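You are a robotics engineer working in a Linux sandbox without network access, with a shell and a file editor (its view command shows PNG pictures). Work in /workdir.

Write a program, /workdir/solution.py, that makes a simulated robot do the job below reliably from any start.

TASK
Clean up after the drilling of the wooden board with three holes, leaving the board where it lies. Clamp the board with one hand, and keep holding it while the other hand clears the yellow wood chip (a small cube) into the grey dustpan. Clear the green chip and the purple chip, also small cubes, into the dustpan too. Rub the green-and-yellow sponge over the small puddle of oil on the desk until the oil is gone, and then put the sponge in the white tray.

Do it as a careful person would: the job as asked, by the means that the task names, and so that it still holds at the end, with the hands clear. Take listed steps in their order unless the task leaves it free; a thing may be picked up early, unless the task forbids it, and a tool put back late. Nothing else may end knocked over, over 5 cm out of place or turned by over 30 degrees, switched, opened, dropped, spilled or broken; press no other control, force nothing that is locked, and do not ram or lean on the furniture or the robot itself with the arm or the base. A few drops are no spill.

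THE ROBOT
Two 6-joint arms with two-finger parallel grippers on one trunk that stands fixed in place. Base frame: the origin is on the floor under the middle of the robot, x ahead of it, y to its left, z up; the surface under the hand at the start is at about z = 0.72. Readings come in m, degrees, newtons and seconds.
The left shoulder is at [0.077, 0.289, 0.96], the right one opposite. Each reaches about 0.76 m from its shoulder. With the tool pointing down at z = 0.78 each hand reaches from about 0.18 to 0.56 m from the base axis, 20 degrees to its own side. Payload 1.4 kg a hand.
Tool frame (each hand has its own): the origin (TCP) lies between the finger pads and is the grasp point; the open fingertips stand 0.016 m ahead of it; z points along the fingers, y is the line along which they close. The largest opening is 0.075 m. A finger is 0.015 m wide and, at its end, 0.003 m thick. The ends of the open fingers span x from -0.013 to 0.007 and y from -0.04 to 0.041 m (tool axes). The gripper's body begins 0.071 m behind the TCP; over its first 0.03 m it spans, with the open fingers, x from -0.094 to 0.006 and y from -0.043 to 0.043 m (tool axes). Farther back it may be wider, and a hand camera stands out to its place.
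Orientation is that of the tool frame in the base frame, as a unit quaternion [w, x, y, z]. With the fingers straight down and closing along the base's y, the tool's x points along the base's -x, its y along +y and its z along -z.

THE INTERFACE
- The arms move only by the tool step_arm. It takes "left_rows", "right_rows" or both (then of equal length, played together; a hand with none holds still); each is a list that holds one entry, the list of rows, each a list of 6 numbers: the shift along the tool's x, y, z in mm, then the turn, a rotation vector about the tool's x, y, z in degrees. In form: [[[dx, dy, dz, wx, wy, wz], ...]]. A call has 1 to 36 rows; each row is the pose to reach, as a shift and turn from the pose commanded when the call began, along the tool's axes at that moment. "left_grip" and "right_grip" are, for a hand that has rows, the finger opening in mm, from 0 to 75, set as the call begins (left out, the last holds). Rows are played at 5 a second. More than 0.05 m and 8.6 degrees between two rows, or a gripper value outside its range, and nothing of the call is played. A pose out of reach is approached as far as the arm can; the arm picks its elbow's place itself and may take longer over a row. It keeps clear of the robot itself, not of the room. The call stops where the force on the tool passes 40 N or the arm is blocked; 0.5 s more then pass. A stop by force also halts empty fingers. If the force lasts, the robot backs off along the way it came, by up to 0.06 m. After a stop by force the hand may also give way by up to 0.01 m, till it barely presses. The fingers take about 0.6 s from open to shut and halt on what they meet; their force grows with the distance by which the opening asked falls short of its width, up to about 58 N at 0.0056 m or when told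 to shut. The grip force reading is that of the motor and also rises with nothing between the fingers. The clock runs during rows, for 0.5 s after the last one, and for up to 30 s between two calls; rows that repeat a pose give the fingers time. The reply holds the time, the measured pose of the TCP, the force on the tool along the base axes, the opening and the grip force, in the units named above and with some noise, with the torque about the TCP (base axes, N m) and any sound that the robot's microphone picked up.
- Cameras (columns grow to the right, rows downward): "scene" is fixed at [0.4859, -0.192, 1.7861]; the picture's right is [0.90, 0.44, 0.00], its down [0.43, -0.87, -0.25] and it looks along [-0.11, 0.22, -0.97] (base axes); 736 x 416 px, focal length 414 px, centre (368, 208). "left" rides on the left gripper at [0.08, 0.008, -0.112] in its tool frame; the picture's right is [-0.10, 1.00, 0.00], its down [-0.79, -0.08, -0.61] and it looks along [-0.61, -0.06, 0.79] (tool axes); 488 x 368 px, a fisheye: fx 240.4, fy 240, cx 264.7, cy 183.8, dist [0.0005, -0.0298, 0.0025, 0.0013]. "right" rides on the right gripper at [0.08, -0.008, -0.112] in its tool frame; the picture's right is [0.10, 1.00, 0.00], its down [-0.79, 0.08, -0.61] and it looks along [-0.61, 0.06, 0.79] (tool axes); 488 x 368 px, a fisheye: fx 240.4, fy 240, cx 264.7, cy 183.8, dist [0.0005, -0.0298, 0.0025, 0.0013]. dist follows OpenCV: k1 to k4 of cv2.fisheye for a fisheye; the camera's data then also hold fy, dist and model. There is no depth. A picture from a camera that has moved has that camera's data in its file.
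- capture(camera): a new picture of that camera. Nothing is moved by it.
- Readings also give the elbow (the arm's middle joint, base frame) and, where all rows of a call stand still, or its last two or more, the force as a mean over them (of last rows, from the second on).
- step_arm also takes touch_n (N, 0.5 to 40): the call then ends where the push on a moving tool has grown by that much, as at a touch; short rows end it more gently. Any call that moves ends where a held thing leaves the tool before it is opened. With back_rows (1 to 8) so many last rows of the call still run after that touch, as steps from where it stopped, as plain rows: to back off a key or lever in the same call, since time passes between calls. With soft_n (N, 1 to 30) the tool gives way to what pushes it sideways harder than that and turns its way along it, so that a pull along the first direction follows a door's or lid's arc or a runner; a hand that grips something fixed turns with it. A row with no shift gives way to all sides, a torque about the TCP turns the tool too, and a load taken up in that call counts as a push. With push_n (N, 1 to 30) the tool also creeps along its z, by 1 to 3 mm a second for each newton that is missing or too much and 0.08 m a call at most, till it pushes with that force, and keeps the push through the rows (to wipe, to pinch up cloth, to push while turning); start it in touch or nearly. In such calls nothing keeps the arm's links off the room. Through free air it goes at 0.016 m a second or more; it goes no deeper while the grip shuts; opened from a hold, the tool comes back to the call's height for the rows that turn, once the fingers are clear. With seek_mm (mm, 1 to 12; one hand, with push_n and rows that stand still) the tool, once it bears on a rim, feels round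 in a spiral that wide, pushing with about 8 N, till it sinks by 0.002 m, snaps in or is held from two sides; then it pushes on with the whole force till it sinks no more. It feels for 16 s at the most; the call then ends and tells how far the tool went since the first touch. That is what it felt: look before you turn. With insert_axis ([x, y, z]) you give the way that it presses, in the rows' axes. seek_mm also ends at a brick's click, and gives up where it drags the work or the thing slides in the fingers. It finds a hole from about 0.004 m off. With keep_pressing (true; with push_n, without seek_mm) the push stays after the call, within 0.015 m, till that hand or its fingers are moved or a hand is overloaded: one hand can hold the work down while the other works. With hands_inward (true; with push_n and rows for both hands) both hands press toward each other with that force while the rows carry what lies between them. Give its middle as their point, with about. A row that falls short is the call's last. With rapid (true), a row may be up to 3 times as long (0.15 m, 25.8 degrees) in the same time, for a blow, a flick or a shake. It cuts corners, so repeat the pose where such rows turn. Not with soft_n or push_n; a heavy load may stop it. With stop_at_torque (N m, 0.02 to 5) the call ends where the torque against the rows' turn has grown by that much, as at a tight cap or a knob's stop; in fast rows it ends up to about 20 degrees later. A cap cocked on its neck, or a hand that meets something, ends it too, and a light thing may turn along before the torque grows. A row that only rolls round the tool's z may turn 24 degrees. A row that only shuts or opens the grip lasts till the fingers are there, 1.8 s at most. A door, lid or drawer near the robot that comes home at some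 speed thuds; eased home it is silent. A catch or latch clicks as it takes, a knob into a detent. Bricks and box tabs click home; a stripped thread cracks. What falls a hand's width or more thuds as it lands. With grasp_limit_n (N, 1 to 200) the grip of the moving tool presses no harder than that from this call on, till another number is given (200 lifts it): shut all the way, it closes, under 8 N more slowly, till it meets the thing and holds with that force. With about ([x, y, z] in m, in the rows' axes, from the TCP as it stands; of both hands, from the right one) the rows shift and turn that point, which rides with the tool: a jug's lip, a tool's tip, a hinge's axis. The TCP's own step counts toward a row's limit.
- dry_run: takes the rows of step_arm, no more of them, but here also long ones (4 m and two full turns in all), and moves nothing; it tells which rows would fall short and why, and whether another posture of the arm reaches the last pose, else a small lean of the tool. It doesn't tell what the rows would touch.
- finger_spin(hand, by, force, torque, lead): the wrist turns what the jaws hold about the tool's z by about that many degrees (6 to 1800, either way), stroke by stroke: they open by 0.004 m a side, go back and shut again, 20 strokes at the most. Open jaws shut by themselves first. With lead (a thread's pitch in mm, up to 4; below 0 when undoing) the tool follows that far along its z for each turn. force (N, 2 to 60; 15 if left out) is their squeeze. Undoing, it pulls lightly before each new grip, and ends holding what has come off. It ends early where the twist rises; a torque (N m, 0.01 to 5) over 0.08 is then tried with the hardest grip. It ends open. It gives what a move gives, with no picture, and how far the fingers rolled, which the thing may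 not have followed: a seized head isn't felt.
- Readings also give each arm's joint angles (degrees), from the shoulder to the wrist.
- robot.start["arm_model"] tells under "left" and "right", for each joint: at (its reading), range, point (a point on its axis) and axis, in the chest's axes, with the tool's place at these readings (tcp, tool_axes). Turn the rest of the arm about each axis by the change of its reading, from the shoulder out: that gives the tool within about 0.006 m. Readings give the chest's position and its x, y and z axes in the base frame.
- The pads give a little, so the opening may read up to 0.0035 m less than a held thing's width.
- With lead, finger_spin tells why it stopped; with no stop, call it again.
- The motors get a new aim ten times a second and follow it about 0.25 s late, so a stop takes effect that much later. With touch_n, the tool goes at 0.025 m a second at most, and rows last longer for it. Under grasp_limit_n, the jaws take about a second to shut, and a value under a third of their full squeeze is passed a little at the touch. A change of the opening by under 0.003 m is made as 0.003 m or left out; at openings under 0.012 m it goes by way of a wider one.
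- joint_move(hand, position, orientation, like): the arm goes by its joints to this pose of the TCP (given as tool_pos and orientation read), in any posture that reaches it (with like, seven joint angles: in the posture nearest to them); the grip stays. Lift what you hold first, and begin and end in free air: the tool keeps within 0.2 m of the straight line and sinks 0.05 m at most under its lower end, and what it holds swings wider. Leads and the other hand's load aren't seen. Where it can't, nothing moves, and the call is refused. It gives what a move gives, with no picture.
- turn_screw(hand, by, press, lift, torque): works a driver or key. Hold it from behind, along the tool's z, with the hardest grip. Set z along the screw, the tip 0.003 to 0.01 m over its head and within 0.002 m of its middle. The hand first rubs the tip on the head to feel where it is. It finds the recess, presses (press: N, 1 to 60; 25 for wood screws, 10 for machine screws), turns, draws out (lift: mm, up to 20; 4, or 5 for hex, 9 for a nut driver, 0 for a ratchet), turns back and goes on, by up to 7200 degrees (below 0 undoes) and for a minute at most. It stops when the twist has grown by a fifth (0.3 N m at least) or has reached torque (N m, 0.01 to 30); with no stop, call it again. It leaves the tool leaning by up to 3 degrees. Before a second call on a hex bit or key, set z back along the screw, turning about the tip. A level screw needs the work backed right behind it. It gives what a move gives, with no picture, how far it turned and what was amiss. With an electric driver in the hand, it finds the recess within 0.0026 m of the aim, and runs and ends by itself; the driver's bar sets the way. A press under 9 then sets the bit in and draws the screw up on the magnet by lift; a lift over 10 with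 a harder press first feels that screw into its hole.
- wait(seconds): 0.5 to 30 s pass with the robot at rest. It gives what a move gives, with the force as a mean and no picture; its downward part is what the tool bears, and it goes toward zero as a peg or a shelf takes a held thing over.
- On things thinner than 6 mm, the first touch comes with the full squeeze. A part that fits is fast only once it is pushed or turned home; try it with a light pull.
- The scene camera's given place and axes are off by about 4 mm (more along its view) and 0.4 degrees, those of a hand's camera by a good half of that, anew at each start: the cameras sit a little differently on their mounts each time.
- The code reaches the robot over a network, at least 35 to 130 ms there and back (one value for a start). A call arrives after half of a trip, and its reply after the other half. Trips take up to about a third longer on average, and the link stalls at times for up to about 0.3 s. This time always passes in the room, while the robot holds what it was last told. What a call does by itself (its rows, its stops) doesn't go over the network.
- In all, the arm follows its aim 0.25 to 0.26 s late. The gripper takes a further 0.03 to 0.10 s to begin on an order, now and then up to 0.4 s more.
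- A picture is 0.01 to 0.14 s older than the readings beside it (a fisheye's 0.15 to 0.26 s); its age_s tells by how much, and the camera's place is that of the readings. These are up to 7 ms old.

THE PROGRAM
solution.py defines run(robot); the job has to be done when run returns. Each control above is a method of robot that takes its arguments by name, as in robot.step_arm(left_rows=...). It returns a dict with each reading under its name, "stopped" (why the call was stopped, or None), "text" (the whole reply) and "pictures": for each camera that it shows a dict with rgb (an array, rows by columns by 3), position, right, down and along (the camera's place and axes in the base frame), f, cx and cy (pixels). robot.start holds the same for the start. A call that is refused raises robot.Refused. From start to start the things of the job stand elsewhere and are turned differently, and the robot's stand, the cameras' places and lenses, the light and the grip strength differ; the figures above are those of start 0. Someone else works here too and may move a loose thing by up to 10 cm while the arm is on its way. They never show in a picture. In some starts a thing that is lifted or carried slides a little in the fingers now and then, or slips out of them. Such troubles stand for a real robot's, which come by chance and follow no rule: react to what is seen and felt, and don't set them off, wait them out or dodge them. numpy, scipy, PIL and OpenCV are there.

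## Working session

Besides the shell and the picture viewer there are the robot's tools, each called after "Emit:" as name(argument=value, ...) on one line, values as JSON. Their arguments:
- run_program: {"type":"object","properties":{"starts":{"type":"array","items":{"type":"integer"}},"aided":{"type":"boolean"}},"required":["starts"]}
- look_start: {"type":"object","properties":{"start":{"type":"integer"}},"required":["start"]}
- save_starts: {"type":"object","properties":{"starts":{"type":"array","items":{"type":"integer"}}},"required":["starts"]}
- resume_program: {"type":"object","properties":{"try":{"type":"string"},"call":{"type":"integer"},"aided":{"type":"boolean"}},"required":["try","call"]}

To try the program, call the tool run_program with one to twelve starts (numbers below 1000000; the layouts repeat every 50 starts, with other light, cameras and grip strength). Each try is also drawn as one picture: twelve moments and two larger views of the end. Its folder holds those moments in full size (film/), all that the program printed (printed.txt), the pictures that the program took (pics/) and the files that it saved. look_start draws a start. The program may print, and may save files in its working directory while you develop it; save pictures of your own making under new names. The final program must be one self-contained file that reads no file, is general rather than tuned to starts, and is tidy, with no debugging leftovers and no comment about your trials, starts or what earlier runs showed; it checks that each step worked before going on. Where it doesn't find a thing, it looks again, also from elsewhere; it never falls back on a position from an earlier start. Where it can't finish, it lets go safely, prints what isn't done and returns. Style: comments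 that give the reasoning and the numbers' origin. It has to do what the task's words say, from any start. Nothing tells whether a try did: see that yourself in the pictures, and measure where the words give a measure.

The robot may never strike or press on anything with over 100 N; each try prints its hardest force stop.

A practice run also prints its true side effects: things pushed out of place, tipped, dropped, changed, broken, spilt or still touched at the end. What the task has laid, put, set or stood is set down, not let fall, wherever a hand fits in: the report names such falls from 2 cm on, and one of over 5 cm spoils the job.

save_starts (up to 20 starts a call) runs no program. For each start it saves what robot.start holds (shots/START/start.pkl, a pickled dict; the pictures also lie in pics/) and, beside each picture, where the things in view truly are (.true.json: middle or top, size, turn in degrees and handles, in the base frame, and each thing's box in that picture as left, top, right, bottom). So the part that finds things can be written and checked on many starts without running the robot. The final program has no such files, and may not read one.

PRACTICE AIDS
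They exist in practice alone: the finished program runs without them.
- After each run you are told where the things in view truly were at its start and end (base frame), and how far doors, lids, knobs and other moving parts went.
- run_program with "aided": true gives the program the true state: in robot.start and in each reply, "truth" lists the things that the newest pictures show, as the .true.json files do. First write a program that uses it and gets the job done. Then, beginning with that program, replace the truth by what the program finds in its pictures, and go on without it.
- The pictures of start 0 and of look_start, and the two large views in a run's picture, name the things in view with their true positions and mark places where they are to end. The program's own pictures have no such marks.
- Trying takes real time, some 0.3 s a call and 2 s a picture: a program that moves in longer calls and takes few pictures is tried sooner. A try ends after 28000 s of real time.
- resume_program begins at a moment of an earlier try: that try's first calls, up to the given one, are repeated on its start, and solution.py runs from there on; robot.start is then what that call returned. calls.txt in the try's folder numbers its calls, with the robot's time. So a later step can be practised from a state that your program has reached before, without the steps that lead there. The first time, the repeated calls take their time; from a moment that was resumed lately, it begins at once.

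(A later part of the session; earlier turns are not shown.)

```bash
cd /workdir && cat src/d_plan.py
```

```text
# ---------------------------------------------------------------- keeping clear

# Each thing as upright boxes: middle x and y, size in x and y, height.
BOXES = {name: [(0, 0, CHIP, CHIP, CHIP)] for name in CHIPS}
BOXES["board"], BOXES["sponge"] = [(0, 0, *BOARD)], [(0, 0, *SPONGE)]
BOXES["tray"] = [box for s in (1, -1) for box in ((0.079 * s, 0, 0.011, 0.119, 0.032), (0, 0.056 * s, 0.169, 0.007, 0.032))]
BOXES["pan"] = [(-0.081, 0, 0.008, 0.245, 0.055), (-0.145, 0, 0.13, 0.035, 0.064)] + [
    (x, y, length, 0.006, top) for y in (-0.121, 0.121)
    for x, length, top in ((-0.04, 0.085, 0.052), (0.033, 0.066, 0.043), (0.099, 0.066, 0.022))]
# In the base frame (x, y, yaw, half sizes, top): the desk; the robot's plate, with the 15 mm that the robot
# keeps off it; its pole, the arms' feet, and a fence on either side, short of the room's wall.
FIXED = [(0, 0, 0, 9, 9, DESK), (0, 0, 0, 0.165, 0.45, 0.9), (0, 0, 0, 0.06, 0.08, 2.0)] + [
    box for s in (1, -1) for box in ((0.06, 0.3 * s, 0, 0.04, 0.04, 1.0), (0, 1.68 * s, 0, 9, 1, 9))]
GUARD = 0.012        # the robot itself halts an arm this near to the other one
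MARGIN = 0.025       # a hand is up to 20 mm from where it is read
# The room to keep over the desk's things on the way, and how steeply it is gained from a tighter end.
# A leaning hand's camera hangs low and may be tilted 12 mm lower still, so the wider one comes first.
WIDE, NARROW = (0.042, 0.6), (MARGIN, 0.1)


def boxes_of(things, leave_out=None):
    return [(*apply(placed(place), [x, y, 0])[:2], place[3], sx / 2, sy / 2, place[2] + height)
            for name, place in things.items() if name != leave_out for x, y, sx, sy, height in BOXES[name]]


def distances(balls, boxes):
    """How far each ball is from the nearest box."""
    x, y, z = (balls[..., i, None].astype(np.float32) for i in range(3))
    bx, by, yaw, half_x, half_y, top = np.array(boxes, np.float32).T
    x, y, c, s = x - bx, y - by, np.cos(yaw), np.sin(yaw)
    out = (np.abs(c * x + s * y) - half_x, np.abs(c * y - s * x) - half_y, z - top)
    return np.sqrt(sum(np.maximum(d, 0) ** 2 for d in out).min(-1)) - balls[..., 3]


def between(hand, a, b, step=0.025, turn_step=6.0):
    """Joint angles on the straight way from a to b, without a, at about such steps of the tool."""
    T = frames(hand, np.linspace(a, b, 9))[3]
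    length = np.linalg.norm(np.diff(T[:, :3, 3], axis=0), axis=1).max() * 8
    angle = np.degrees(np.linalg.norm(rotvec(np.swapaxes(T[:-1, :3, :3], 1, 2) @ T[1:, :3, :3]), axis=1)).max() * 8
    return np.linspace(a, b, int(max(length / step, angle / turn_step)) + 2)[1:]


def route(hand, start, goal, tool_balls, boxes, other, berth=NARROW):
    """Joint angles that lead from start to goal clear of the boxes and the other arm, or None."""
    rng = np.random.default_rng()
    margin, slope = np.transpose([berth, NARROW])

    def room(q):
        """To the desk with its things, and to the robot."""
        balls = arm_balls(hand, q, tool_balls)
        desk, robot = (distances(balls[:, :-len(LINKS[0])], part).min(1) for part in (boxes[:1] + boxes[len(FIXED):], FIXED[1:]))
        return np.c_[desk, np.minimum(robot, gaps(other[None], balls)[0] - GUARD)]

    ends = np.array([start, goal])
    end_poses, end_room, end_slack = frames(hand, ends)[3], room(ends), min(0, slack(ends).min())

    def clear(a, b):
        q = between(hand, a, b, 0.015, 5.0)
        away = np.linalg.norm(frames(hand, q)[3][:, None, :3, 3] - end_poses[:, :3, 3], axis=-1)
        wanted = np.minimum(margin, (end_room - 0.003 + slope * away[..., None]).min(1))
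        return slack(b) >= end_slack and np.all(room(q) > wanted)

    def shortened(path):
        for _ in range(40 if len(path) > 2 else 0):
            i, j = np.sort(rng.choice(len(path) - 1, 2, replace=False))
            a, b = (path[k] + rng.random() * (path[k + 1] - path[k]) for k in (i, j))
            if clear(a, b):
                path = path[:i + 1] + [a, b] + path[j + 1:]
        return pruned(path)

    def pruned(path):
        if len(path) == 1:
            return path
        reached = next((j for j in range(len(path) - 1, 1, -1) if clear(path[0], path[j])), 1)
        return path[:1] + pruned(path[reached:])

    # As low as will do, since what slips from the fingers then has less far to fall.
    for lift in (0, 0.02, 0.04, 0.07, 0.11, 0.16):
        path = [start, *joints(hand, shifted(end_poses, lift * UP)), goal]
        if all(clear(a, b) for a, b in zip(path, path[1:])):
            return pruned(path)

    # Otherwise two random trees grow towards each other (RRT-Connect), ever wider round the straight way.
    trees = [([start], [0]), ([goal], [0])]
    weights = np.array([3, 3, 2, 1.5, 1.2, 0.7])                 # about how far each joint moves the hand

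    def grow(tree, target, steps):
        nodes, parents = tree
        i = int(np.linalg.norm((np.array(nodes) - target) * weights, axis=1).argmin())
        for _ in range(steps):
            far = np.linalg.norm((target - nodes[i]) * weights)
            q = nodes[i] + (target - nodes[i]) * min(1, 0.4 / max(far, 1e-9))
            if not clear(nodes[i], q):
                return False
            nodes.append(q)
            parents.append(i)
            i = len(nodes) - 1
            if far <= 0.4:
                return True
        return False

    def branch(tree):
        nodes, parents = tree
        chain = [len(nodes) - 1]
        while chain[-1]:
            chain.append(parents[chain[-1]])
        return [nodes[i] for i in chain]

    for k in range(1200):
        near, far = trees[k % 2], trees[1 - k % 2]
        size = len(near[0])
        target = start + rng.random() * (goal - start) + rng.normal(size=6) * min(0.25 + k / 300, 1.0)
        grow(near, np.clip(target, *LIMIT), 2)
        if len(near[0]) > size and grow(far, near[0][-1], 30):
            return shortened(branch(trees[0])[::-1] + branch(trees[1])[1:])
    return None


# ---------------------------------------------------------------- choosing how to take and put
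# Every way of doing a thing gets a cost that stands for its risk: 0 is easy, 1 is worth a detour.

# way leads from T up to the hover; the fingers come with the one opening and close to shut.
Stance = collections.namedtuple("Stance", "cost T way opening balls shut", defaults=[None] * 4 + [0.0])
ACROSS, BY_CORNER = 0.044, 0.026              # the openings at which the sponge is held with about 6 N
HOVER = 0.05
EYE = np.array([0.08, 0, -0.112])             # the camera's place in the tool's frame


def short_of(value, wanted):
    return np.maximum(1 - value / wanted, 0) ** 2


def strain(q):
    """The cost of leaving the joints less than 12 degrees, or the arm less than 30 mm, for corrections."""
    return 2 * short_of(slack(q), 12) + 3 * short_of(spare(q), 0.03)


def stances(hand, T, cost, opening, boxes, ways, load=None, tip_boxes=None, most=500):
    """The tool poses T that the hand can take and back away from by one of the ways, cheapest first."""
    T, cost = np.concatenate([T] * len(ways)), np.concatenate([cost + 0.1 * i for i in range(len(ways))])
    way = np.concatenate([np.broadcast_to(way, (len(T) // len(ways), 3)) for way in ways])
    q = joints(hand, np.stack([T, shifted(T, way)], 1))
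    cost = cost + strain(q).max(1)
    order = np.flatnonzero(slack(q).min(1) > 0)
    order = order[np.argsort(cost[order])]
    tool_balls = hand_balls(hand, opening)
    fingers = 2 * len(FINGER)
    found = []
    for chunk in np.array_split(order, len(order) // 200 + 1):
        if len(chunk) == 0 or len(found) >= most and sorted(s.cost for s in found)[most - 1] < cost[chunk[0]]:
            break
        balls = arm_balls(hand, q[chunk], tool_balls)
        room = distances(balls[:, 0, :-len(LINKS[0])], boxes)
        if tip_boxes is not None:
            room[:, :fingers] = distances(balls[:, 0, :fingers], tip_boxes)
        # A hand steered by its camera is right to 5 mm at the fingertips and to 4 degrees.
        wanted = 0.005 + 0.07 * np.linalg.norm(balls[:, 0, :room.shape[1], :3] - T[chunk, None, :3, 3], axis=-1)
        sure = (room / wanted).min(1)
        high = distances(balls[:, 1, :-len(LINKS[0])], boxes).min(1)
        total = cost[chunk] + 3 * short_of(high, MARGIN)
        if load is None:
            eye = carried(shifted(T[chunk], way[chunk] / 2), np.r_[EYE, 0][None])
            sight = eye + (carried(T[chunk], np.array([[0, 0, 0.01, 0]])) - eye) * np.linspace(0.2, 0.8, 7)[:, None]
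            total += 4 * short_of(distances(sight, (tip_boxes or boxes)[1:]).min(1), 0.018)      # something may hide the thing
        else:
            sure = np.minimum(sure, distances(carried(T[chunk], load), boxes[1:]).min(1) / 0.012)
        total += 5 * short_of(sure, 1.3)
        found += [Stance(total[k], T[i], way[i], opening, balls[k].reshape(-1, 4))
                  for k, i in enumerate(chunk) if sure[k] > 0.15 and high[k] > 0.008]
    return sorted(found, key=lambda s: s.cost)[:most]


def crowding(gap):
    """The cost of two arms this near to each other; each is steered some mm off its plan."""
    return np.where(gap > GUARD + 0.005, 6 * short_of(gap - GUARD, 0.05), np.inf)


def slide(hand, name, place, stance, boxes):
    """The move by which to draw a thing nearer along the desk, the sponge also more lengthwise; None for lack of room."""
    towards = (foot(hand) - place[:3]) * [1, 1, 0]
    angle, length, twist = grid(np.radians([0, -20, 20, -40, 40]), (0.06, 0.04, 0.025), np.radians([0, -20, 20, -35, 35] if name == "sponge" else [0]))
    shifts = turn(2, angle) @ towards * length[:, None] / np.linalg.norm(towards) + 0.003 * UP
    moves = np.array([pose(place[:3] + share * shifts, turn(2, share * twist)) for share in (0.25, 0.5, 0.75, 1)]) @ pose(-place[:3], np.eye(3))
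    balls = np.vstack([carried(stance.T, hand_balls(hand, stance.opening)), load_balls(name, placed(place))])
    room = distances(carried(moves, balls), boxes[1:]).min((0, 2))
    crosswise = np.abs(np.sin(place[3] + twist - np.arctan2(towards[1], towards[0])))
    q = joints(hand, moves[-1] @ stance.T)
    cost = short_of(room, 0.03) - 10 * length * np.cos(angle) + 2 * crosswise + strain(q) * np.abs(twist)
    cost[(room < 0.005) | (slack(q) < 0)] = np.inf
    return moves[-1, cost.argmin()] if cost.min() < np.inf else None


def sponge_grasps(hand, place, boxes):
    """Across its width, with the tips 11 mm over the desk for the wiping. Lying crosswise far off, it can only be
    pinched at a corner and drawn nearer: lifted like that, or dragged by its top, it would roll over."""
    face, lean, x, y = grid((0, 180), range(0, 51, 5), (0, -0.012, 0.012, -0.024, 0.024), (0, -0.004, 0.004))    # off its middle for room
    R = tool_rot(np.degrees(place[3]) + face, lean)
    T = pose(apply(placed(place), np.c_[x, y, 0 * x + 0.019]) - R @ [-0.003, 0, 0.01], R)
    cost = ((lean - 20) / 40) ** 2 + np.abs(x) / 0.008 + np.abs(y) / 0.002
    across = [s._replace(shut=ACROSS) for s in stances(hand, T, cost, 0.075, boxes, [HOVER * UP])]
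    if across and across[0].cost < 2 or place[2] != DESK:
        return across
    x, y, lean = grid((1, -1), (1, -1), range(20, 51, 5))
    R = tool_rot(np.degrees(place[3] + np.arctan2(-y, -x)), lean)
    T = pose(apply(placed(place), np.c_[0.028 * x, 0.013 * y, 0 * x + 0.007]) - R @ [0.006, 0, 0.016], R)    # 24 mm in
    by_corner = [s._replace(shut=BY_CORNER) for s in stances(hand, T, 6 + ((lean - 35) / 30) ** 2, 0.075, boxes, [HOVER * UP])]
    return across + [s for s in by_corner if slide(hand, "sponge", place, s, boxes) is not None]


def grasps(hand, name, place, boxes, most=500):
    """Ways to take a chip or the sponge."""
    if name == "sponge":
        return sponge_grasps(hand, place, boxes)
    # Best square on, with the tips 9 mm past the middle; askew, canted or short where nothing else goes.
    # At 15 degrees askew the chip turns square, at 45 it is held by two edges; in between it may spring out.
    faces, skews = range(0, 360, 90), (-15, -8, 0, 8, 15)
    options = [grid(faces, skews, range(-30, 66, 5), (-10, 0, 10), (0, 0.005, 0.01, 0.015)),
               grid(faces, [45], range(-30, 66, 5), (-10, 0, 10), (0, 0.005))]
    if place[2] == DESK:                      # enough to slide it; a wide cant lifts the camera, so the hand can lie flatter
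        options.append(grid(faces, skews, range(45, 66, 5), range(-30, 31, 10), [0.02]))
    face, skew, lean, cant, short = np.hstack(options)
    R = tool_rot(np.degrees(place[3]) + face + skew, lean, cant)
    height = CHIP / 2 + np.maximum(np.abs(cant) - 10, 0) / 5000                # the lower finger has to clear the desk
    T = pose(place[:3] + height[:, None] * UP - R @ [-0.003, 0, 0.007] - R[:, :, 2] * short[:, None], R)
    cost = np.minimum((skew / 15) ** 2, 3) + (cant / 10) ** 2 + (short / 0.008) ** 2 + ((lean - 20) / 50) ** 2
    return stances(hand, T, cost, 0.06, boxes, [HOVER * UP, -HOVER * 1.2 * R[:, :, 2]], most=most)


def slight(name, place, stance):
    """Whether the stance gets only a corner of the sponge, or the near half of a chip on the desk."""
    if name == "sponge":
        return stance.shut == BY_CORNER
    return place[2] == DESK and apply(inv(stance.T), place[:3] + CHIP / 2 * UP)[2] > 0.016


def pinches():
    """Where the board can be pinched without being turned by it: the middle, the direction of closing
    (in the board's frame), the width there and a cost. A finger is 24 mm wide at the board's top,
    so it bears 12.6 mm from the middle of the round hole."""
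    found = [((x, y), (1, 0), 0.015, 0.0) for x in (-0.0245, 0.0245) for y in (0.045, 0.054, 0.063)]   # the long hole's sides
    found += [((0, 0.093), (0, 1), 0.014, 0.5), ((0, 0.0103), (0, 1), 0.0234, 1.5)]                    # its ends
    found += [((x, ROUND_HOLE), (1, 0), 0.0194, 1.0) for x in (-0.0223, 0.0223)]                      # the round hole's sides
    found += [((0, y), (1, 0), BOARD[0], 0.5) for y in (-0.085, -0.06, -0.03, 0, 0.03, 0.06, 0.085)]   # right across
    return found


def low_view(R):
    """The cost of a camera so low that it sees the board's holes edge-on."""
    return 4 * short_of(R[:, 2] @ EYE + HOVER / 2, 0.08)


def clamps(hand, place, boxes, other_boxes):
    """Ways to pinch the board, with the fingertips 11 mm below its top. The hand has to be square to the wall,
    or it would turn the board; but on a thin wall it may be canted to make room, and the board stays flat."""
    found = []
    for middle, way, width, cost in pinches():
        face, lean, cant = grid((-90, 90), range(0, 56, 5), range(-30, 31, 10) if width < 0.03 else [0])
        R = tool_rot(np.degrees(place[3] + np.arctan2(way[1], way[0])) + face, lean, cant)
        tip = np.array([[0.006, 0, 0.016], [-0.008, 0, 0.016], [0.006, 0, 0.004], [-0.02, 0, 0.004]]) @ np.swapaxes(R, 1, 2)
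        T = pose(apply(placed(place), [*middle, BOARD[2] - 0.011]) - np.c_[tip.mean(1)[:, :2], tip[..., 2].min(1)], R)
        opening = min(width + 0.021, 0.075)   # this puts the inner finger near the middle of its hole
        cost = cost + ((lean - 25) / 50) ** 2 + (cant / 20) ** 2 + low_view(R)
        for stance in stances(hand, T, cost, opening, boxes, [HOVER * UP], tip_boxes=other_boxes):
            shut = width + 0.011 * abs(stance.T[2, 1])           # canted, one finger bears at its tip, the other 11 mm higher
            found.append(stance._replace(balls=arm_balls(hand, joints(hand, stance.T), hand_balls(hand, shut)), shut=shut))
    return sorted(found, key=lambda s: s.cost)


def presses(hand, place, boxes, other_boxes):
    """Ways to clamp the board to the desk with shut fingers, at points that have 8 mm or more
    of wood all round. The fingertips halt 5 mm over them."""
    points = np.array([(s * x, y, BOARD[2] + 0.005) for s in (1, -1) for x, y in ((0.0235, -0.0915), (0.0235, 0.0915), (0.019, 0.01))])
    index, heading, lean, roll = grid(range(len(points)), range(0, 360, 20), (20, 35, 50, 65), range(-90, 91, 45))
    R = tool_rot(heading, lean) @ turn(2, np.radians(roll))
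    tips = grid((0.006, -0.008), (-0.003, 0.003), [0.016]).T @ np.swapaxes(R, 1, 2)
    T = pose(apply(placed(place), points[index.astype(int)]) - tips[np.arange(len(R)), tips[..., 2].argmin(1)], R)
    cost = ((lean - 20) / 50) ** 2 + (roll / 120) ** 2 + low_view(R)
    found = stances(hand, T, cost, 0.0, boxes, [HOVER * UP], tip_boxes=other_boxes)
    return [stance._replace(balls=stance.balls[:len(stance.balls) // 2]) for stance in found]     # without the hover's


def hold_of(name, place, T):
    """A thing's pose in the tool's frame once the fingers, closing at T, have squared it to themselves."""
    hold = inv(T) @ placed(place)
    if name == "sponge":
        return shifted(hold, [0, -hold[1, 3], 0])
    up, middle = hold[:3, 2] * [1, 0, 1], apply(hold, [0, 0, CHIP / 2]) * [1, 0, 1]
    R = turn(1, np.arctan2(up[0], up[2]))
    return pose(middle - R[:, 2] * CHIP / 2, R)


def load_balls(name, hold):
    """A held thing as balls in the tool's frame."""
    if name == "sponge":
        balls = [[x, y, 0.016, 0.019] for x in (-0.03, 0, 0.03) for y in (-0.015, 0.015)]
    else:
        balls = [[0, 0, CHIP / 2, 0.022]]
    return carried(hold, np.array(balls))


def placings(hand, name, hold, spots, boxes):
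    """Ways to set the held thing down. A spot is x, y, height, yaw, cost. The thing may be tipped
    about the line of closing: it then touches with an edge and settles by a few mm."""
    sponge = name == "sponge"
    index, tip = grid(range(len(spots)), (0, -8, 8, -15, 15) if sponge else (0, -10, 10, -20, 20, -30, 30))
    spots = spots[index.astype(int)]
    R = turn(2, spots[:, 3]) @ hold[:3, :3].T @ turn(1, np.radians(tip))
    body = apply(hold, corners(*SPONGE[:2], 0, SPONGE[2]) if sponge else HULL[name]) @ np.swapaxes(R, 1, 2)
    T = pose(spots[:, :3] - np.c_[body.mean(1)[:, :2], body[..., 2].min(1)], R)
    steep = np.maximum(np.degrees(np.arccos(-R[:, 2, 2].clip(-1, 1))) - 30, 0)     # then the camera is too low to see well
    cost = spots[:, 4] + (tip / (12 if sponge else 25)) ** 2 + (steep / 20) ** 2
    # From 70 mm up the load clears the pan's walls.
    return stances(hand, T, cost, 0.075 if sponge else 0.05, boxes, [0.07 * UP], load_balls(name, hold), most=300)


YAWS = np.radians(range(0, 360, 15))


def pan_spots(place):
    """Well inside the pan, 35 mm or more from where its flat floor ends."""
    x, y, yaw = grid(np.linspace(-0.035, 0.035, 5), np.linspace(-0.066, 0.066, 7), YAWS)
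    return np.c_[apply(placed(place), np.c_[x, y, 0 * x + PAN_FLOOR]), yaw, 0.4 * (x / 0.035) ** 2 + 0.2 * (y / 0.066) ** 2]


def tray_spots(place):
    x, yaw = grid((0, -0.01, 0.01), np.radians([0, 180, -8, 8, 172, 188]))
    return np.c_[apply(placed(place), np.c_[x, 0 * x, 0 * x + TRAY_FLOOR]), place[3] + yaw, np.abs(x) * 20 + np.abs(np.sin(yaw)) * 3]


def desk_spots(name, scene, things, puddle):
    """Places with bare, dry desk all round them: x, y and a cost for too little of it."""
    xy = grid(np.arange(0.3, 0.62, 0.03), np.arange(-0.3, 0.31, 0.03)).T
    free = cv2.distanceTransform((scene.bare(things) & scene.wood()).astype(np.uint8), cv2.DIST_L2, 3)
    room = sample(free, scene.project(np.c_[xy, np.full(len(xy), DESK)])) * (scene.T[2, 3] - DESK) / scene.f[0]
    if puddle is not None:
        room = np.minimum(room, np.linalg.norm(xy - puddle, axis=1) - 0.03)
    room -= np.linalg.norm(HULL[name][:, :2], axis=1).max()
    return np.c_[xy, 4 * short_of(room, 0.035)][room > 0]


def strokes(yaw, balls, boxes, aside=(0, 0)):
    """The shifts that rub a sponge over the desk: four rounds that close in from 26 by 37 mm off their
    middle. They are cut short where the balls would come within 10 mm of something."""
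    angle = np.arange(1, 49) * np.pi / 6
    rise = np.minimum(angle / 2, 1)[:, None]
    size = np.minimum(1, 1.5 - angle / 24)
    wanted = rise * (np.c_[0.026 * size * np.sin(angle), 0.037 * size * np.cos(angle), 0 * angle] @ turn(2, yaw).T + [*aside, 0])
    shares = np.linspace(1, 0, 11)
    moved = balls + np.pad(shares[:, None, None] * wanted, ((0, 0), (0, 0), (0, 1)))[:, :, None]
    fits = distances(moved, boxes[1:]).min(-1) > 0.01
    fits[-1] = True
    return wanted * shares[fits.argmax(0), None]


def wipe_spots(middle, boxes):
    """The sponge on the oil, turned any way; cheaper where the strokes have more room."""
    spots = []
    for yaw in YAWS:
        balls = load_balls("sponge", placed([*middle, DESK, yaw]))
        there, anywhere = (np.linalg.norm(strokes(yaw, balls, b), axis=1).sum() for b in (boxes, FIXED))
        spots.append([*middle, DESK, yaw, 10 * (1 - there / anywhere)])
    return np.array(spots)


def alike(options, T):
    """Which of the stances lie within 15 mm and 12 degrees of T."""
    poses = np.array([option.T for option in options])
    cosine = ((poses[:, :3, :3] * T[:3, :3]).sum((1, 2)) - 1) / 2
    return (np.linalg.norm(poses[:, :3, 3] - T[:3, 3], axis=1) < 0.015) & (cosine > np.cos(np.radians(12)))


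def bulk(options):
    return np.array([option.balls for option in options])


def hover_of(stance):
    return shifted(stance.T, stance.way)
```

```bash
cd /workdir && sed -n 1,290p src/f_job.py
```

```text
# ---------------------------------------------------------------- the job

THINGS = ("board", "pan", "tray", "sponge") + CHIPS              # what others can lie on comes first
PARK = {hand: pose([0.27, 0.47 * s, 0.98], tool_rot(20 * s)) for hand, s in SIDE.items()}    # out of the scene camera's way
LOOKOUTS = ((0.3, 0.1), (0.3, 0.3), (0.44, 0.3), (0.44, 0.1))    # for the left hand; from each it sees 0.3 m round
MIDDLE = np.array([0.45, 0.0])                # of the part of the desk that is worked on
TRIES = 8                                     # for each step
EASY = 4.0                                    # at a lower cost than this, the other hand isn't considered


class Job:
    def __init__(self, robot):
        self.robot = robot
        self.arms = [Arm(robot, hand) for hand in SIDE]
        self.things = {}                      # the places of the things that lie about, as last seen
        self.scene = View(robot.start["pictures"]["scene"], self.balls())
        self.clutter = np.zeros((0, 6))       # boxes round what else lies on the desk
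        self.bias, self.drift = np.zeros(3), np.zeros(3)         # the scene camera's error: as made up for, and still to be
        self.puddle, self.flecks = None, []   # the oil's middle, and from there the points of it that a rub has left
        self.rubs, self.wiped = 0, False
        self.tried = []                       # poses that the hands have set out for
        self.set_down = []                    # names of the things put on the desk meanwhile
        self.setbacks = 0                     # in the step at hand

    def other(self, arm):
        return self.arms[1 - self.arms.index(arm)]

    def balls(self):
        return np.vstack([arm.balls() for arm in self.arms])

    def carrier(self, name):
        return next((arm for arm in self.arms if arm.load == name), None)

    def boxes(self, leave_out=None):
        clutter = [box for box in self.clutter if self.puddle is None or np.linalg.norm(box[:2] - self.puddle) > 0.05]    # not its glare
        return FIXED + clutter + boxes_of(self.things, leave_out)

    def lies_in(self, name, vessel):
        if name not in self.things or vessel not in self.things:
            return False
        at = inv(placed(self.things[vessel])) @ placed(self.things[name])
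        if vessel == "pan":                   # its middle over the flat floor
            return np.all(np.abs(at[:2, 3]) < (0.068, 0.1))
        return np.all(np.abs(apply(at, HULL[name])[:, :2]) < (0.082, 0.057))      # all of it within the rim

    # ------------------------------------------------------------ getting about

    def travel(self, arm, T, opening=None):
        """Goes to T; out of a tight place, first some way back as it came."""
        for back, berth in itertools.product((0, 5, 15), (WIDE, NARROW)):
            poses = [arm.at] + arm.trail[::-1][:back]
            path = route(arm.hand, joints(arm.hand, poses[-1]), joints(arm.hand, T), arm.tool_balls(opening or 0),
                         self.boxes(), self.other(arm).balls(), berth)
            if path:
                q = np.vstack([between(arm.hand, a, b) for a, b in zip(path, path[1:])])
                poses = poses[1:] + list(frames(arm.hand, q)[3])
                arm.trail = []
                arm.follow(poses, opening)
                arm.trail = poses
                return
        raise Setback(f"the {arm.hand} arm finds no free way")

    def park(self, arm):
        if not arm.load and not arm.clamp and apart(arm.at, PARK[arm.hand])[0] > 0.02:
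            arm.back_away()
            self.travel(arm, PARK[arm.hand])

    def beside(self, arm, stance):
        """Where the hand's camera sees what the held sponge hides from the hover: 0.1 m to one side,
        over the desk, and a little back, since the camera looks ahead."""
        across = stance.T[:3, 1]
        T = shifted(hover_of(stance), np.array([s * 0.1 * across + back * np.cross(UP, across) for back in (0.03, 0) for s in (1, -1)]))
        cost = 20 * np.linalg.norm(T[:, :2, 3] - MIDDLE, axis=1) + [0, 0, 1, 1]
        options = stances(arm.hand, T, cost, arm.opening, self.boxes(), [0 * UP], load_balls(arm.load, arm.hold))
        return options[0].T if options else hover_of(stance)

    # ------------------------------------------------------------ looking

    def realign(self):
        """Shifts all that is known to where a hand has last seen things: the scene camera is off
        by up to 20 mm, and near the end of an arm's reach that decides."""
        shift, self.drift = self.drift, np.zeros(3)
        self.bias = self.bias + shift
        self.things = {name: place + [*shift, 0] for name, place in self.things.items()}
        self.tried = [shifted(T, shift) for T in self.tried]
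        self.clutter[:, :2] += shift[:2]
        self.scene.T = shifted(self.scene.T, shift)
        if self.puddle is not None:
            self.puddle = self.puddle + shift[:2]

    def survey(self):
        """Parks the free hands and looks from above. Gives the names of the things seen."""
        for arm in self.arms:
            self.park(arm)
        self.realign()
        self.scene = View(self.robot.capture(camera="scene")["pictures"]["scene"], self.balls(), self.bias, desk=self.scene.desk)
        held = [arm.load or arm.clamp and "board" for arm in self.arms]
        hidden = [name for name, place in self.things.items() if sample(self.scene.open, self.scene.project([place[:3]]))[0] < 1]
        seen = [name for name in THINGS if name not in held and self.spot(self.scene, name, name in hidden)]
        self.clutter = self.scene.clutter(self.things)
        if self.puddle is None:
            self.spot(self.scene, "oil")
        return seen

    def spot(self, view, name, hidden=False):
        """Notes where the view shows the named thing, if it does. If an arm hides its known place, only a plain sight counts."""
        if name == "oil":
            self.puddle = view.oil(self.things)
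            return self.puddle is not None
        found = view.find(name, self.things, least=2.0) if hidden else view.find(name, self.things, self.things.get(name))
        if found:
            self.things[name] = found[0]
        return bool(found)

    def locate(self, *names):
        """Makes sure that these things' places are known: from above, or else with the hands' cameras."""
        def missing(name):
            return self.puddle is None if name == "oil" else name not in self.things and not self.carrier(name)

        if any(map(missing, names)):
            self.survey()
        for name in filter(missing, names):
            if not any(self.search(arm, name) for arm in self.arms if not arm.clamp):
                raise Setback(f"the {name} is nowhere to be seen")

    def search(self, arm, name):
        found = False
        for x, y in LOOKOUTS:
            try:
                self.travel(arm, pose([x, y * SIDE[arm.hand], 0.88], tool_rot(0)))
            except Setback:
                continue
            found = self.spot(arm.view(), name)
            if found:
                break
        self.park(arm)
        return found

    def sight(self, arm, name, stance, again=False, needed=True):
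        """Looks at a thing with the hand's camera, maybe again from nearby. The stance is planned for the
        thing's known place; gives what the hand has to read in order to lie so to the thing as it truly is."""
        view = arm.view()
        read = view.tool
        known = expected = self.things[name]
        if again:
            expected = arm.sighting[0]
            view.correct(*arm.sighting[1:])
        found = view.find(name, self.things, expected)
        if found:
            place, true = found[0], found[1] @ inv(arm.mount)
            period = np.radians(SYMMETRY[name])
            place[3] = known[3] + (place[3] - known[3] + period / 2) % period - period / 2
            if again and abs(place[3] - expected[3]) > 0.15:     # from low down, a cube looks alike when turned either way
                place[3] = min(place[3], expected[3], key=lambda yaw: abs(yaw - known[3]))
            off = (place - known)[:3] * [1, 1, 0]
            if np.linalg.norm(place[:3] - known[:3]) > 0.04 or abs(place[3] - known[3]) > 0.3:      # beyond both cameras' errors
                self.things[name] = place
                self.drift = off * 0.01 / max(np.linalg.norm(off), 0.04)     # a little, in case they are that far apart
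                raise Setback(f"the {name} has been moved")
        if found and not (again and np.linalg.norm(place[:3] - expected[:3]) > 0.015):              # two good looks agree within 5 mm
            arm.sighting, self.drift = (place, true[:3, 3] - read[:3, 3], true[:3, :3] @ read[:3, :3].T), 0.8 * off
        elif needed:
            del self.things[name]
            raise Setback(f"the {arm.hand} hand doesn't see the {name}")
        place, shift, swing = arm.sighting
        T = stance.T
        seen = placed(place) @ inv(placed(known)) @ T
        # A few degrees matter less than reach and room: near their ends, the turn is left out.
        turns = Rotation.from_rotvec(np.outer((1, 0.5, 0), rotvec(swing.T @ seen[:3, :3] @ T[:3, :3].T))).as_matrix()
        options = pose(seen[:3, 3] - shift, turns @ T[:3, :3])
        q = joints(arm.hand, np.stack([options, shifted(options, stance.way)], 1))
        room = gaps(self.other(arm).balls()[None], arm_balls(arm.hand, q, arm.tool_balls()).reshape(3, -1, 4))[0]
        cost = [0, 0.3, 1.2] + 6 * short_of(room - GUARD, 0.03) + strain(q).max(1)
        cost[(slack(q).min(1) < 0) | (room < GUARD - 0.003)] = np.inf
        if cost.min() == np.inf:
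            raise Setback(f"as the {arm.hand} hand sees the {name}, it can't get there this way")
        return options[cost.argmin()]

    # ------------------------------------------------------------ planning

    def costs(self, options):
        """A stance costs more for each time it has been tried, so that a retry goes about it differently."""
        return np.array([option.cost for option in options]) + sum(0.8 * alike(options, T) for T in self.tried)

    def placing(self, arm, name, hold, spots, other_balls):
        options = placings(arm.hand, name, hold, spots, self.boxes(name)) if len(spots) else []
        if not options:
            return Stance(np.inf)
        cost = self.costs(options) + crowding(gaps(other_balls[None], bulk(options))[0])
        return options[cost.argmin()]._replace(cost=cost.min())

    def pairing(self, picks, partners):
        return self.costs(picks)[:, None] + self.costs(partners) + crowding(gaps(bulk(picks), bulk(partners)))

    def plan(self, arm, name, goals, partners=None):
        """The best way for an arm to take a thing to each of goals(arm), which are sets of spots, while
        the other arm is in one of the partner stances, or where it is now. Gives cost, grasp and partner."""
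        if partners is None:
            partners = [Stance(0, self.other(arm).at, balls=self.other(arm).balls())]
        picks = grasps(arm.hand, name, self.things[name], self.boxes(name))
        best = (np.inf, None, None)
        if not picks or not partners:
            return best
        total = self.pairing(picks, partners)
        goals = goals(arm)
        for _ in range(25):
            i, j = np.unravel_index(total.argmin(), total.shape)
            if total[i, j] >= best[0] - 0.3:
                break
            pick, partner = picks[i], partners[j]
            hold = hold_of(name, self.things[name], pick.T)
            puts = [pick._replace(cost=0)]    # by a corner, the sponge is only drawn nearer
            if pick.shut != BY_CORNER:
                puts = [self.placing(arm, name, hold, spots, partner.balls) for spots in goals]
            cost = total[i, j] + sum(put.cost for put in puts)
            if cost < best[0]:
                park, there, on = joints(arm.hand, np.array([PARK[arm.hand], hover_of(pick), hover_of(puts[0])]))
                empty = hand_balls(arm.hand, pick.opening)
                if (route(arm.hand, park, there, empty, self.boxes(), partner.balls)
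                        and route(arm.hand, there, on, np.vstack([empty, load_balls(name, hold)]), self.boxes(name), partner.balls)):
                    best = (cost, pick, partner)
            total[np.ix_(alike(picks, pick.T), alike(partners, partner.T))] = np.inf
        return best

    def choose(self, name, vessel, goals, partners=((None, 0),)):
        """The arm, grasp and partner stance with which to take a thing; first the arm on its vessel's side.
        partners lists the kinds of partner stances, each with what it costs to resort to them."""
        best = (np.inf, None, None, None)
        for arm, (kind, extra) in itertools.product(self.arms if self.things[vessel][1] > 0 else self.arms[::-1], partners):
            if best[0] > EASY + extra + self.handover(arm, name):
                cost, *plan = self.plan(arm, name, goals, kind and self.clamp_options(self.other(arm), kind))
                best = min(best, (cost + extra, *plan, arm), key=lambda entry: entry[0])
        if best[3] is None:
            raise Setback(f"no hand has a way to take the {name} to the {vessel}")
        return best[3], best[1], best[2]

    def handover(self, arm, name):
        """The cost of the hands' changing over at the board, as they must if the one far from the pan takes
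        the yellow chip. One hand should hold it throughout, so this is kept for when all else has failed."""
        return max(25 - 5 * self.setbacks, 0) if name == "yellow" and SIDE[arm.hand] * self.things["pan"][1] < 0 else 0

    def relay_spots(self, arm, name, taker, extra=0.0):
        """Places where the arm could put a thing on the desk for the taker to have it again. They cost
        what that would; for the yellow chip, with the taker's other hand on the board."""
        boxes, holder = self.boxes(name), self.other(taker)
        partners = [Stance(0, PARK[holder.hand], balls=arm_balls(holder.hand, joints(holder.hand, PARK[holder.hand]), holder.tool_balls()))]
        if name == "yellow":
            partners = clamps(holder.hand, self.things["board"], boxes, self.boxes("board"))[:300:4]
        spots = []
        for x, y, cost in desk_spots(name, self.scene, self.things, self.puddle):
            away = [(x, y) - foot(hand)[:2] for hand in (taker.hand, arm.hand)]
            yaw = np.arctan2(away[0][1], away[0][0])             # square to the taker, the sponge lengthwise
            picks = np.linalg.norm(away, axis=1).max() < 0.68 and grasps(taker.hand, name, np.array([x, y, DESK, yaw]), boxes, 30)
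            if picks and partners:
                cost += self.pairing(picks, partners).min() + 2 * np.linalg.norm(away[1]) + extra
                spots += [[x, y, DESK, yaw + np.radians(a + b), cost + abs(b) / 30]
                          for a in range(0, 360, SYMMETRY[name]) for b in (0, -15, 15, -30, 30)]
        return np.array([spot for spot in spots if spot[4] < np.inf]).reshape(-1, 5)

    def chip_spots(self, arm, name):
        """In the pan or, if only the other hand gets there, on the desk for that hand to take it on."""
        pan = self.things["pan"]
        if SIDE[arm.hand] * pan[1] > 0:
            return pan_spots(pan)
        extra = self.handover(arm, name) + 10 * self.set_down.count(name)
        return np.vstack([pan_spots(pan), self.relay_spots(arm, name, self.other(arm), extra)])

    def sponge_spots(self, arm):
        """What the sponge is still to be taken to."""
        oil = [] if self.wiped or self.puddle is None else [wipe_spots(self.puddle, self.boxes("sponge"))]
        return oil + [tray_spots(self.things["tray"])]

    def clamp_options(self, arm, kind):
        """The stances of a kind in which this arm could hold the board; one that it is in saves letting go."""
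        options = kind(arm.hand, self.things["board"], self.boxes(), self.boxes("board"))
        if arm.clamp:
            return [arm.clamp._replace(cost=0, balls=arm.balls())] + [option._replace(cost=option.cost + 6) for option in options]
        tight = np.minimum(crowding(gaps(self.other(arm).balls()[None], bulk(options))[0]), 5) if options else []
        return [option._replace(cost=option.cost + extra) for option, extra in zip(options, tight)]

    # ------------------------------------------------------------ taking and putting

    def approach(self, arm, name, stance):
        """Goes to the stance, steered by a look from the hover and another from halfway down."""
        self.tried.append(stance.T)
        arm.spread = stance.opening
        self.travel(arm, hover_of(stance), arm.spread)
        arm.hover = shifted(self.sight(arm, name, stance), stance.way)
```

```bash
cd /workdir && sed -n 290,540p src/f_job.py
```

```text
        arm.hover = shifted(self.sight(arm, name, stance), stance.way)
        arm.settle(arm.hover, 0.004)
        arm.settle(shifted(arm.hover, -0.5 * stance.way), 0.004)
        # If the second look fails twice at this stance, the view is to blame, and the first one has to do.
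        T = self.sight(arm, name, stance, again=True, needed=sum(alike([stance], T)[0] for T in self.tried) < 2)
        arm.hover = shifted(T, stance.way)
        arm.settle(shifted(T, 0.5 * stance.way), 0.004)
        arm.settle(T)
        if apart(arm.at, T)[0] > 0.007:       # half of the room that the open fingers leave on either side
            raise Setback(f"the {arm.hand} hand doesn't get to the {name}")

    def clamp(self, arm, stance):
        """Takes hold of the board. If the other hand has it, that one lets go only afterwards, room permitting."""
        other = self.other(arm)
        if not (arm.clamp and arm.clamp.T is stance.T):
            self.unclamp(arm)
            if gaps(other.balls()[None], stance.balls[None])[0, 0] < GUARD + 0.01:
                self.unclamp(other)
            self.approach(arm, "board", stance)
            above = arm.at
            if stance.shut:
                arm.grip(0, 20)
                missed = not arm.holds() or abs(arm.opening - stance.shut) > 0.006
            else:
                arm.bear_down(9)
                missed = apart(above, arm.at)[0] > 0.015         # beside the wood, it would sink by 25 mm or more
            if missed:
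                raise Setback(f"the {arm.hand} hand has missed the board")
            arm.clamp, arm.seat = stance, arm.at
        self.unclamp(other)
        self.realign()

    def unclamp(self, arm):
        if arm.clamp:
            arm.grip(arm.spread)
            arm.clamp = None
            self.park(arm)

    def check_grips(self):
        reply = self.robot.wait(seconds=0.5)
        for arm in self.arms:
            arm.read(reply)
            if (arm.load or arm.clamp) and not arm.holds():
                raise Setback(f"the {arm.hand} hand has lost the {arm.load or 'board'}")

    def take(self, arm, name, stance):
        self.approach(arm, name, stance)
        self.check_grips()
        arm.grip(stance.shut, 30)
        if name in CHIPS and 0.033 < arm.opening < 0.0405:       # neither by two faces (30 mm) nor by two edges (42 mm)
            raise Setback(f"the {name} chip sits askew in the {arm.hand} hand")
        arm.load, arm.hold = name, hold_of(name, self.things.pop(name), stance.T)
        if not arm.holds():
            raise Setback(f"the {arm.hand} hand has missed the {name}")
        arm.back_away()

    def draw_near(self, arm, name, stance):
        """Slides a thing nearer if the stance gives so slight a grip that it might fall. Tells whether it did."""
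        place = self.things[name]
        move = slide(arm.hand, name, place, stance, self.boxes(name)) if slight(name, place, stance) else None
        if move is None:
            return False
        self.approach(arm, name, stance)
        arm.grip(stance.shut, 20)
        arm.follow(line(arm.at, move @ arm.at, 0.006))
        arm.hover = shifted(arm.at, HOVER * UP)
        arm.grip(arm.spread)
        del self.things[name]
        return True

    def put(self, arm, spots):
        """Sets the load down at the best of the spots, and looks where it lies."""
        name = arm.load
        stance = self.placing(arm, name, arm.hold, spots, self.other(arm).balls())
        if stance.cost == np.inf:
            raise Setback(f"the {arm.hand} hand has no way to set the {name} down")
        self.tried.append(stance.T)
        at = stance.T @ arm.hold
        height = surface(self.things, name, at[:2, 3])
        T, doubt = stance.T, 0.008
        if height == DESK:                    # nothing to steer by, and the height is the less sure
            self.travel(arm, hover_of(stance))
            doubt = 0.02
        elif height == DESK + TRAY_FLOOR:
            self.travel(arm, self.beside(arm, stance))
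            T = self.sight(arm, "tray", stance)
            self.travel(arm, shifted(T, stance.way))
            self.sight(arm, "tray", stance, again=True, needed=False)          # to tell if it has been moved meanwhile
        else:
            self.travel(arm, hover_of(stance))
            T = self.sight(arm, "pan", stance)
        arm.hover = shifted(T, stance.way)
        arm.settle(arm.hover, 0.004)
        arm.lower(T, doubt)
        self.check_grips()
        arm.grip(arm.spread if height == DESK else stance.opening)
        arm.load, self.things[name] = None, np.r_[at[:2, 3], height, np.arctan2(at[1, 0], at[0, 0])]
        if height == DESK:
            self.set_down.append(name)
        arm.back_away()
        found = arm.view().find(name, self.things, self.things[name])
        there = found and np.linalg.norm(found[0][:2] - self.things[name][:2]) < 0.035
        if name not in self.survey() and not there:
            del self.things[name]
            self.locate(name)

    # ------------------------------------------------------------ wiping

    def rub(self, arm, stance, aside):
        """Lets the sponge sink onto the desk by a light push, then rubs at that height, round a point that lies
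        aside from the stance. Under a lasting push it would sink to the fingertips and drag."""
        self.travel(arm, hover_of(stance))
        arm.hover = hover_of(stance)
        arm.lower(stance.T, 0.02)
        at = stance.T @ arm.hold
        shifts = strokes(np.arctan2(at[1, 0], at[0, 0]), carried(stance.T, arm.tool_balls()), self.boxes(), aside)
        arm.follow(shifted(arm.at, shifts))
        arm.back_away()

    def oil_left(self, arm, stance):
        """Takes the sponge out of the scene camera's way, and gives the points of oil that this sees."""
        far, angle = grid((0.13, 0.17, 0.21), YAWS)
        T = shifted(hover_of(stance), far[:, None] * turn(2, angle)[..., 0])
        cost = 10 * np.linalg.norm(T[:, :2, 3] - MIDDLE, axis=1)             # over the desk, in case it slips
        options = stances(arm.hand, T, cost, arm.opening, self.boxes(), [0 * UP], load_balls("sponge", arm.hold))
        self.travel(arm, next((option.T for option in options if not self.scene.hides(option.balls, self.puddle)), PARK[arm.hand]))
        self.survey()
        return self.scene.stains(self.things, self.puddle)

    # ------------------------------------------------------------ the steps

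    def clear(self, name):
        """Brings a chip into the pan, the yellow one with the board held. Drawing it near and a relay take a round each."""
        def goals(arm):
            return [self.chip_spots(arm, name)]

        for _ in range(4):
            self.locate("pan", name, *["board"] * (name == "yellow"))
            if self.lies_in(name, "pan"):
                return
            arm = self.carrier(name)
            if arm is None and name == "yellow":
                # A pinch holds the board best; pressing on it leaves the other hand more room.
                arm, _, partner = self.choose(name, "pan", goals, ((clamps, 0), (presses, max(12 - 4 * self.setbacks, 0))))
                self.clamp(self.other(arm), partner)
                pick = self.plan(arm, name, goals)[1]            # anew, for the clamp as it has turned out
                if pick is None:
                    raise Setback("the hand on the board is in the way")
                self.take(arm, name, pick)
            elif arm is None:
                arm, pick, _ = self.choose(name, "pan", goals)
                if self.draw_near(arm, name, pick):
                    continue
                self.take(arm, name, pick)
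            elif name == "yellow" and not self.other(arm).clamp:
                self.put(arm, self.relay_spots(arm, name, arm))          # the board has got away: begin again
                continue
            self.put(arm, self.chip_spots(arm, name))
        if not self.lies_in(name, "pan"):
            raise Setback(f"the {name} chip isn't in the pan")

    def sponge_in_hand(self):
        """The arm that holds the sponge, after taking it if need be."""
        for _ in range(4):
            self.locate("sponge", "tray")
            if self.carrier("sponge"):
                return self.carrier("sponge")
            arm, pick, _ = self.choose("sponge", "tray", self.sponge_spots)
            if not self.draw_near(arm, "sponge", pick):
                self.take(arm, "sponge", pick)
        raise Setback("the sponge can't be taken across its width")

    def wipe(self):
        """Rubs until no oil shows; twice at least, for drops that are too fine to be seen."""
        while not self.wiped and self.rubs < TRIES:
            self.locate("oil")
            arm = self.sponge_in_hand()
            stance = self.placing(arm, "sponge", arm.hold, wipe_spots(self.puddle, self.boxes()), self.other(arm).balls())
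            if stance.cost == np.inf:
                raise Setback(f"the {arm.hand} hand has no way to get the sponge to the oil")
            self.rub(arm, stance, max(self.flecks, key=np.linalg.norm, default=(0, 0)))
            self.rubs += 1
            self.flecks = self.oil_left(arm, stance) - self.puddle
            self.wiped = self.rubs >= 2 and len(self.flecks) == 0

    def stow_sponge(self):
        self.locate("sponge", "tray")
        if not self.lies_in("sponge", "tray"):
            self.put(self.sponge_in_hand(), tray_spots(self.things["tray"]))
        if not self.lies_in("sponge", "tray"):
            raise Setback("the sponge isn't in the tray")

    def free_hands(self):
        """Sets down whatever is still carried, lets go of the board and parks."""
        for arm in self.arms:
            if arm.load:
                self.put(arm, self.relay_spots(arm, arm.load, arm))
        for arm in self.arms:
            self.unclamp(arm)
            self.park(arm)

    def recover(self):
        """After a setback: empty fingers open, the hands back away, and the desk is looked at anew."""
        reply = self.robot.wait(seconds=0.5)
        for arm in self.arms:
            arm.read(reply)
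            if not ((arm.load or arm.clamp) and arm.holds()):
                arm.load = arm.clamp = None
                if arm.hover is not None:
                    arm.grip(arm.spread)
            if not arm.clamp:
                arm.back_away()
        self.survey()

    def attempt(self, step, *args):
        told = set()
        for self.setbacks in range(TRIES):
            try:
                if self.setbacks:
                    self.recover()
                return step(*args)
            except (Setback, self.robot.Refused) as why:
                if str(why) not in told:
                    print("Setback:", why)
                told.add(str(why))

    def undone(self):
        left = [f"the {name} chip isn't in the dustpan" for name in CHIPS if not self.lies_in(name, "pan")]
        return left + ["the oil isn't wiped up"] * (not self.wiped) + ["the sponge isn't in the tray"] * (not self.lies_in("sponge", "tray"))

    def run(self):
        self.attempt(self.survey)
        for _ in range(2):                    # the second round mends what the last look shows to be amiss
            for name in CHIPS:
                self.attempt(self.clear, name)
                self.attempt(self.free_hands)
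            for step in (self.wipe, self.stow_sponge, self.free_hands):
                self.attempt(step)
            if not self.undone():
                print("The job is done.")
                return
        print("Not done:", "; ".join(self.undone()) + ".")


def run(robot):
    Job(robot).run()
```

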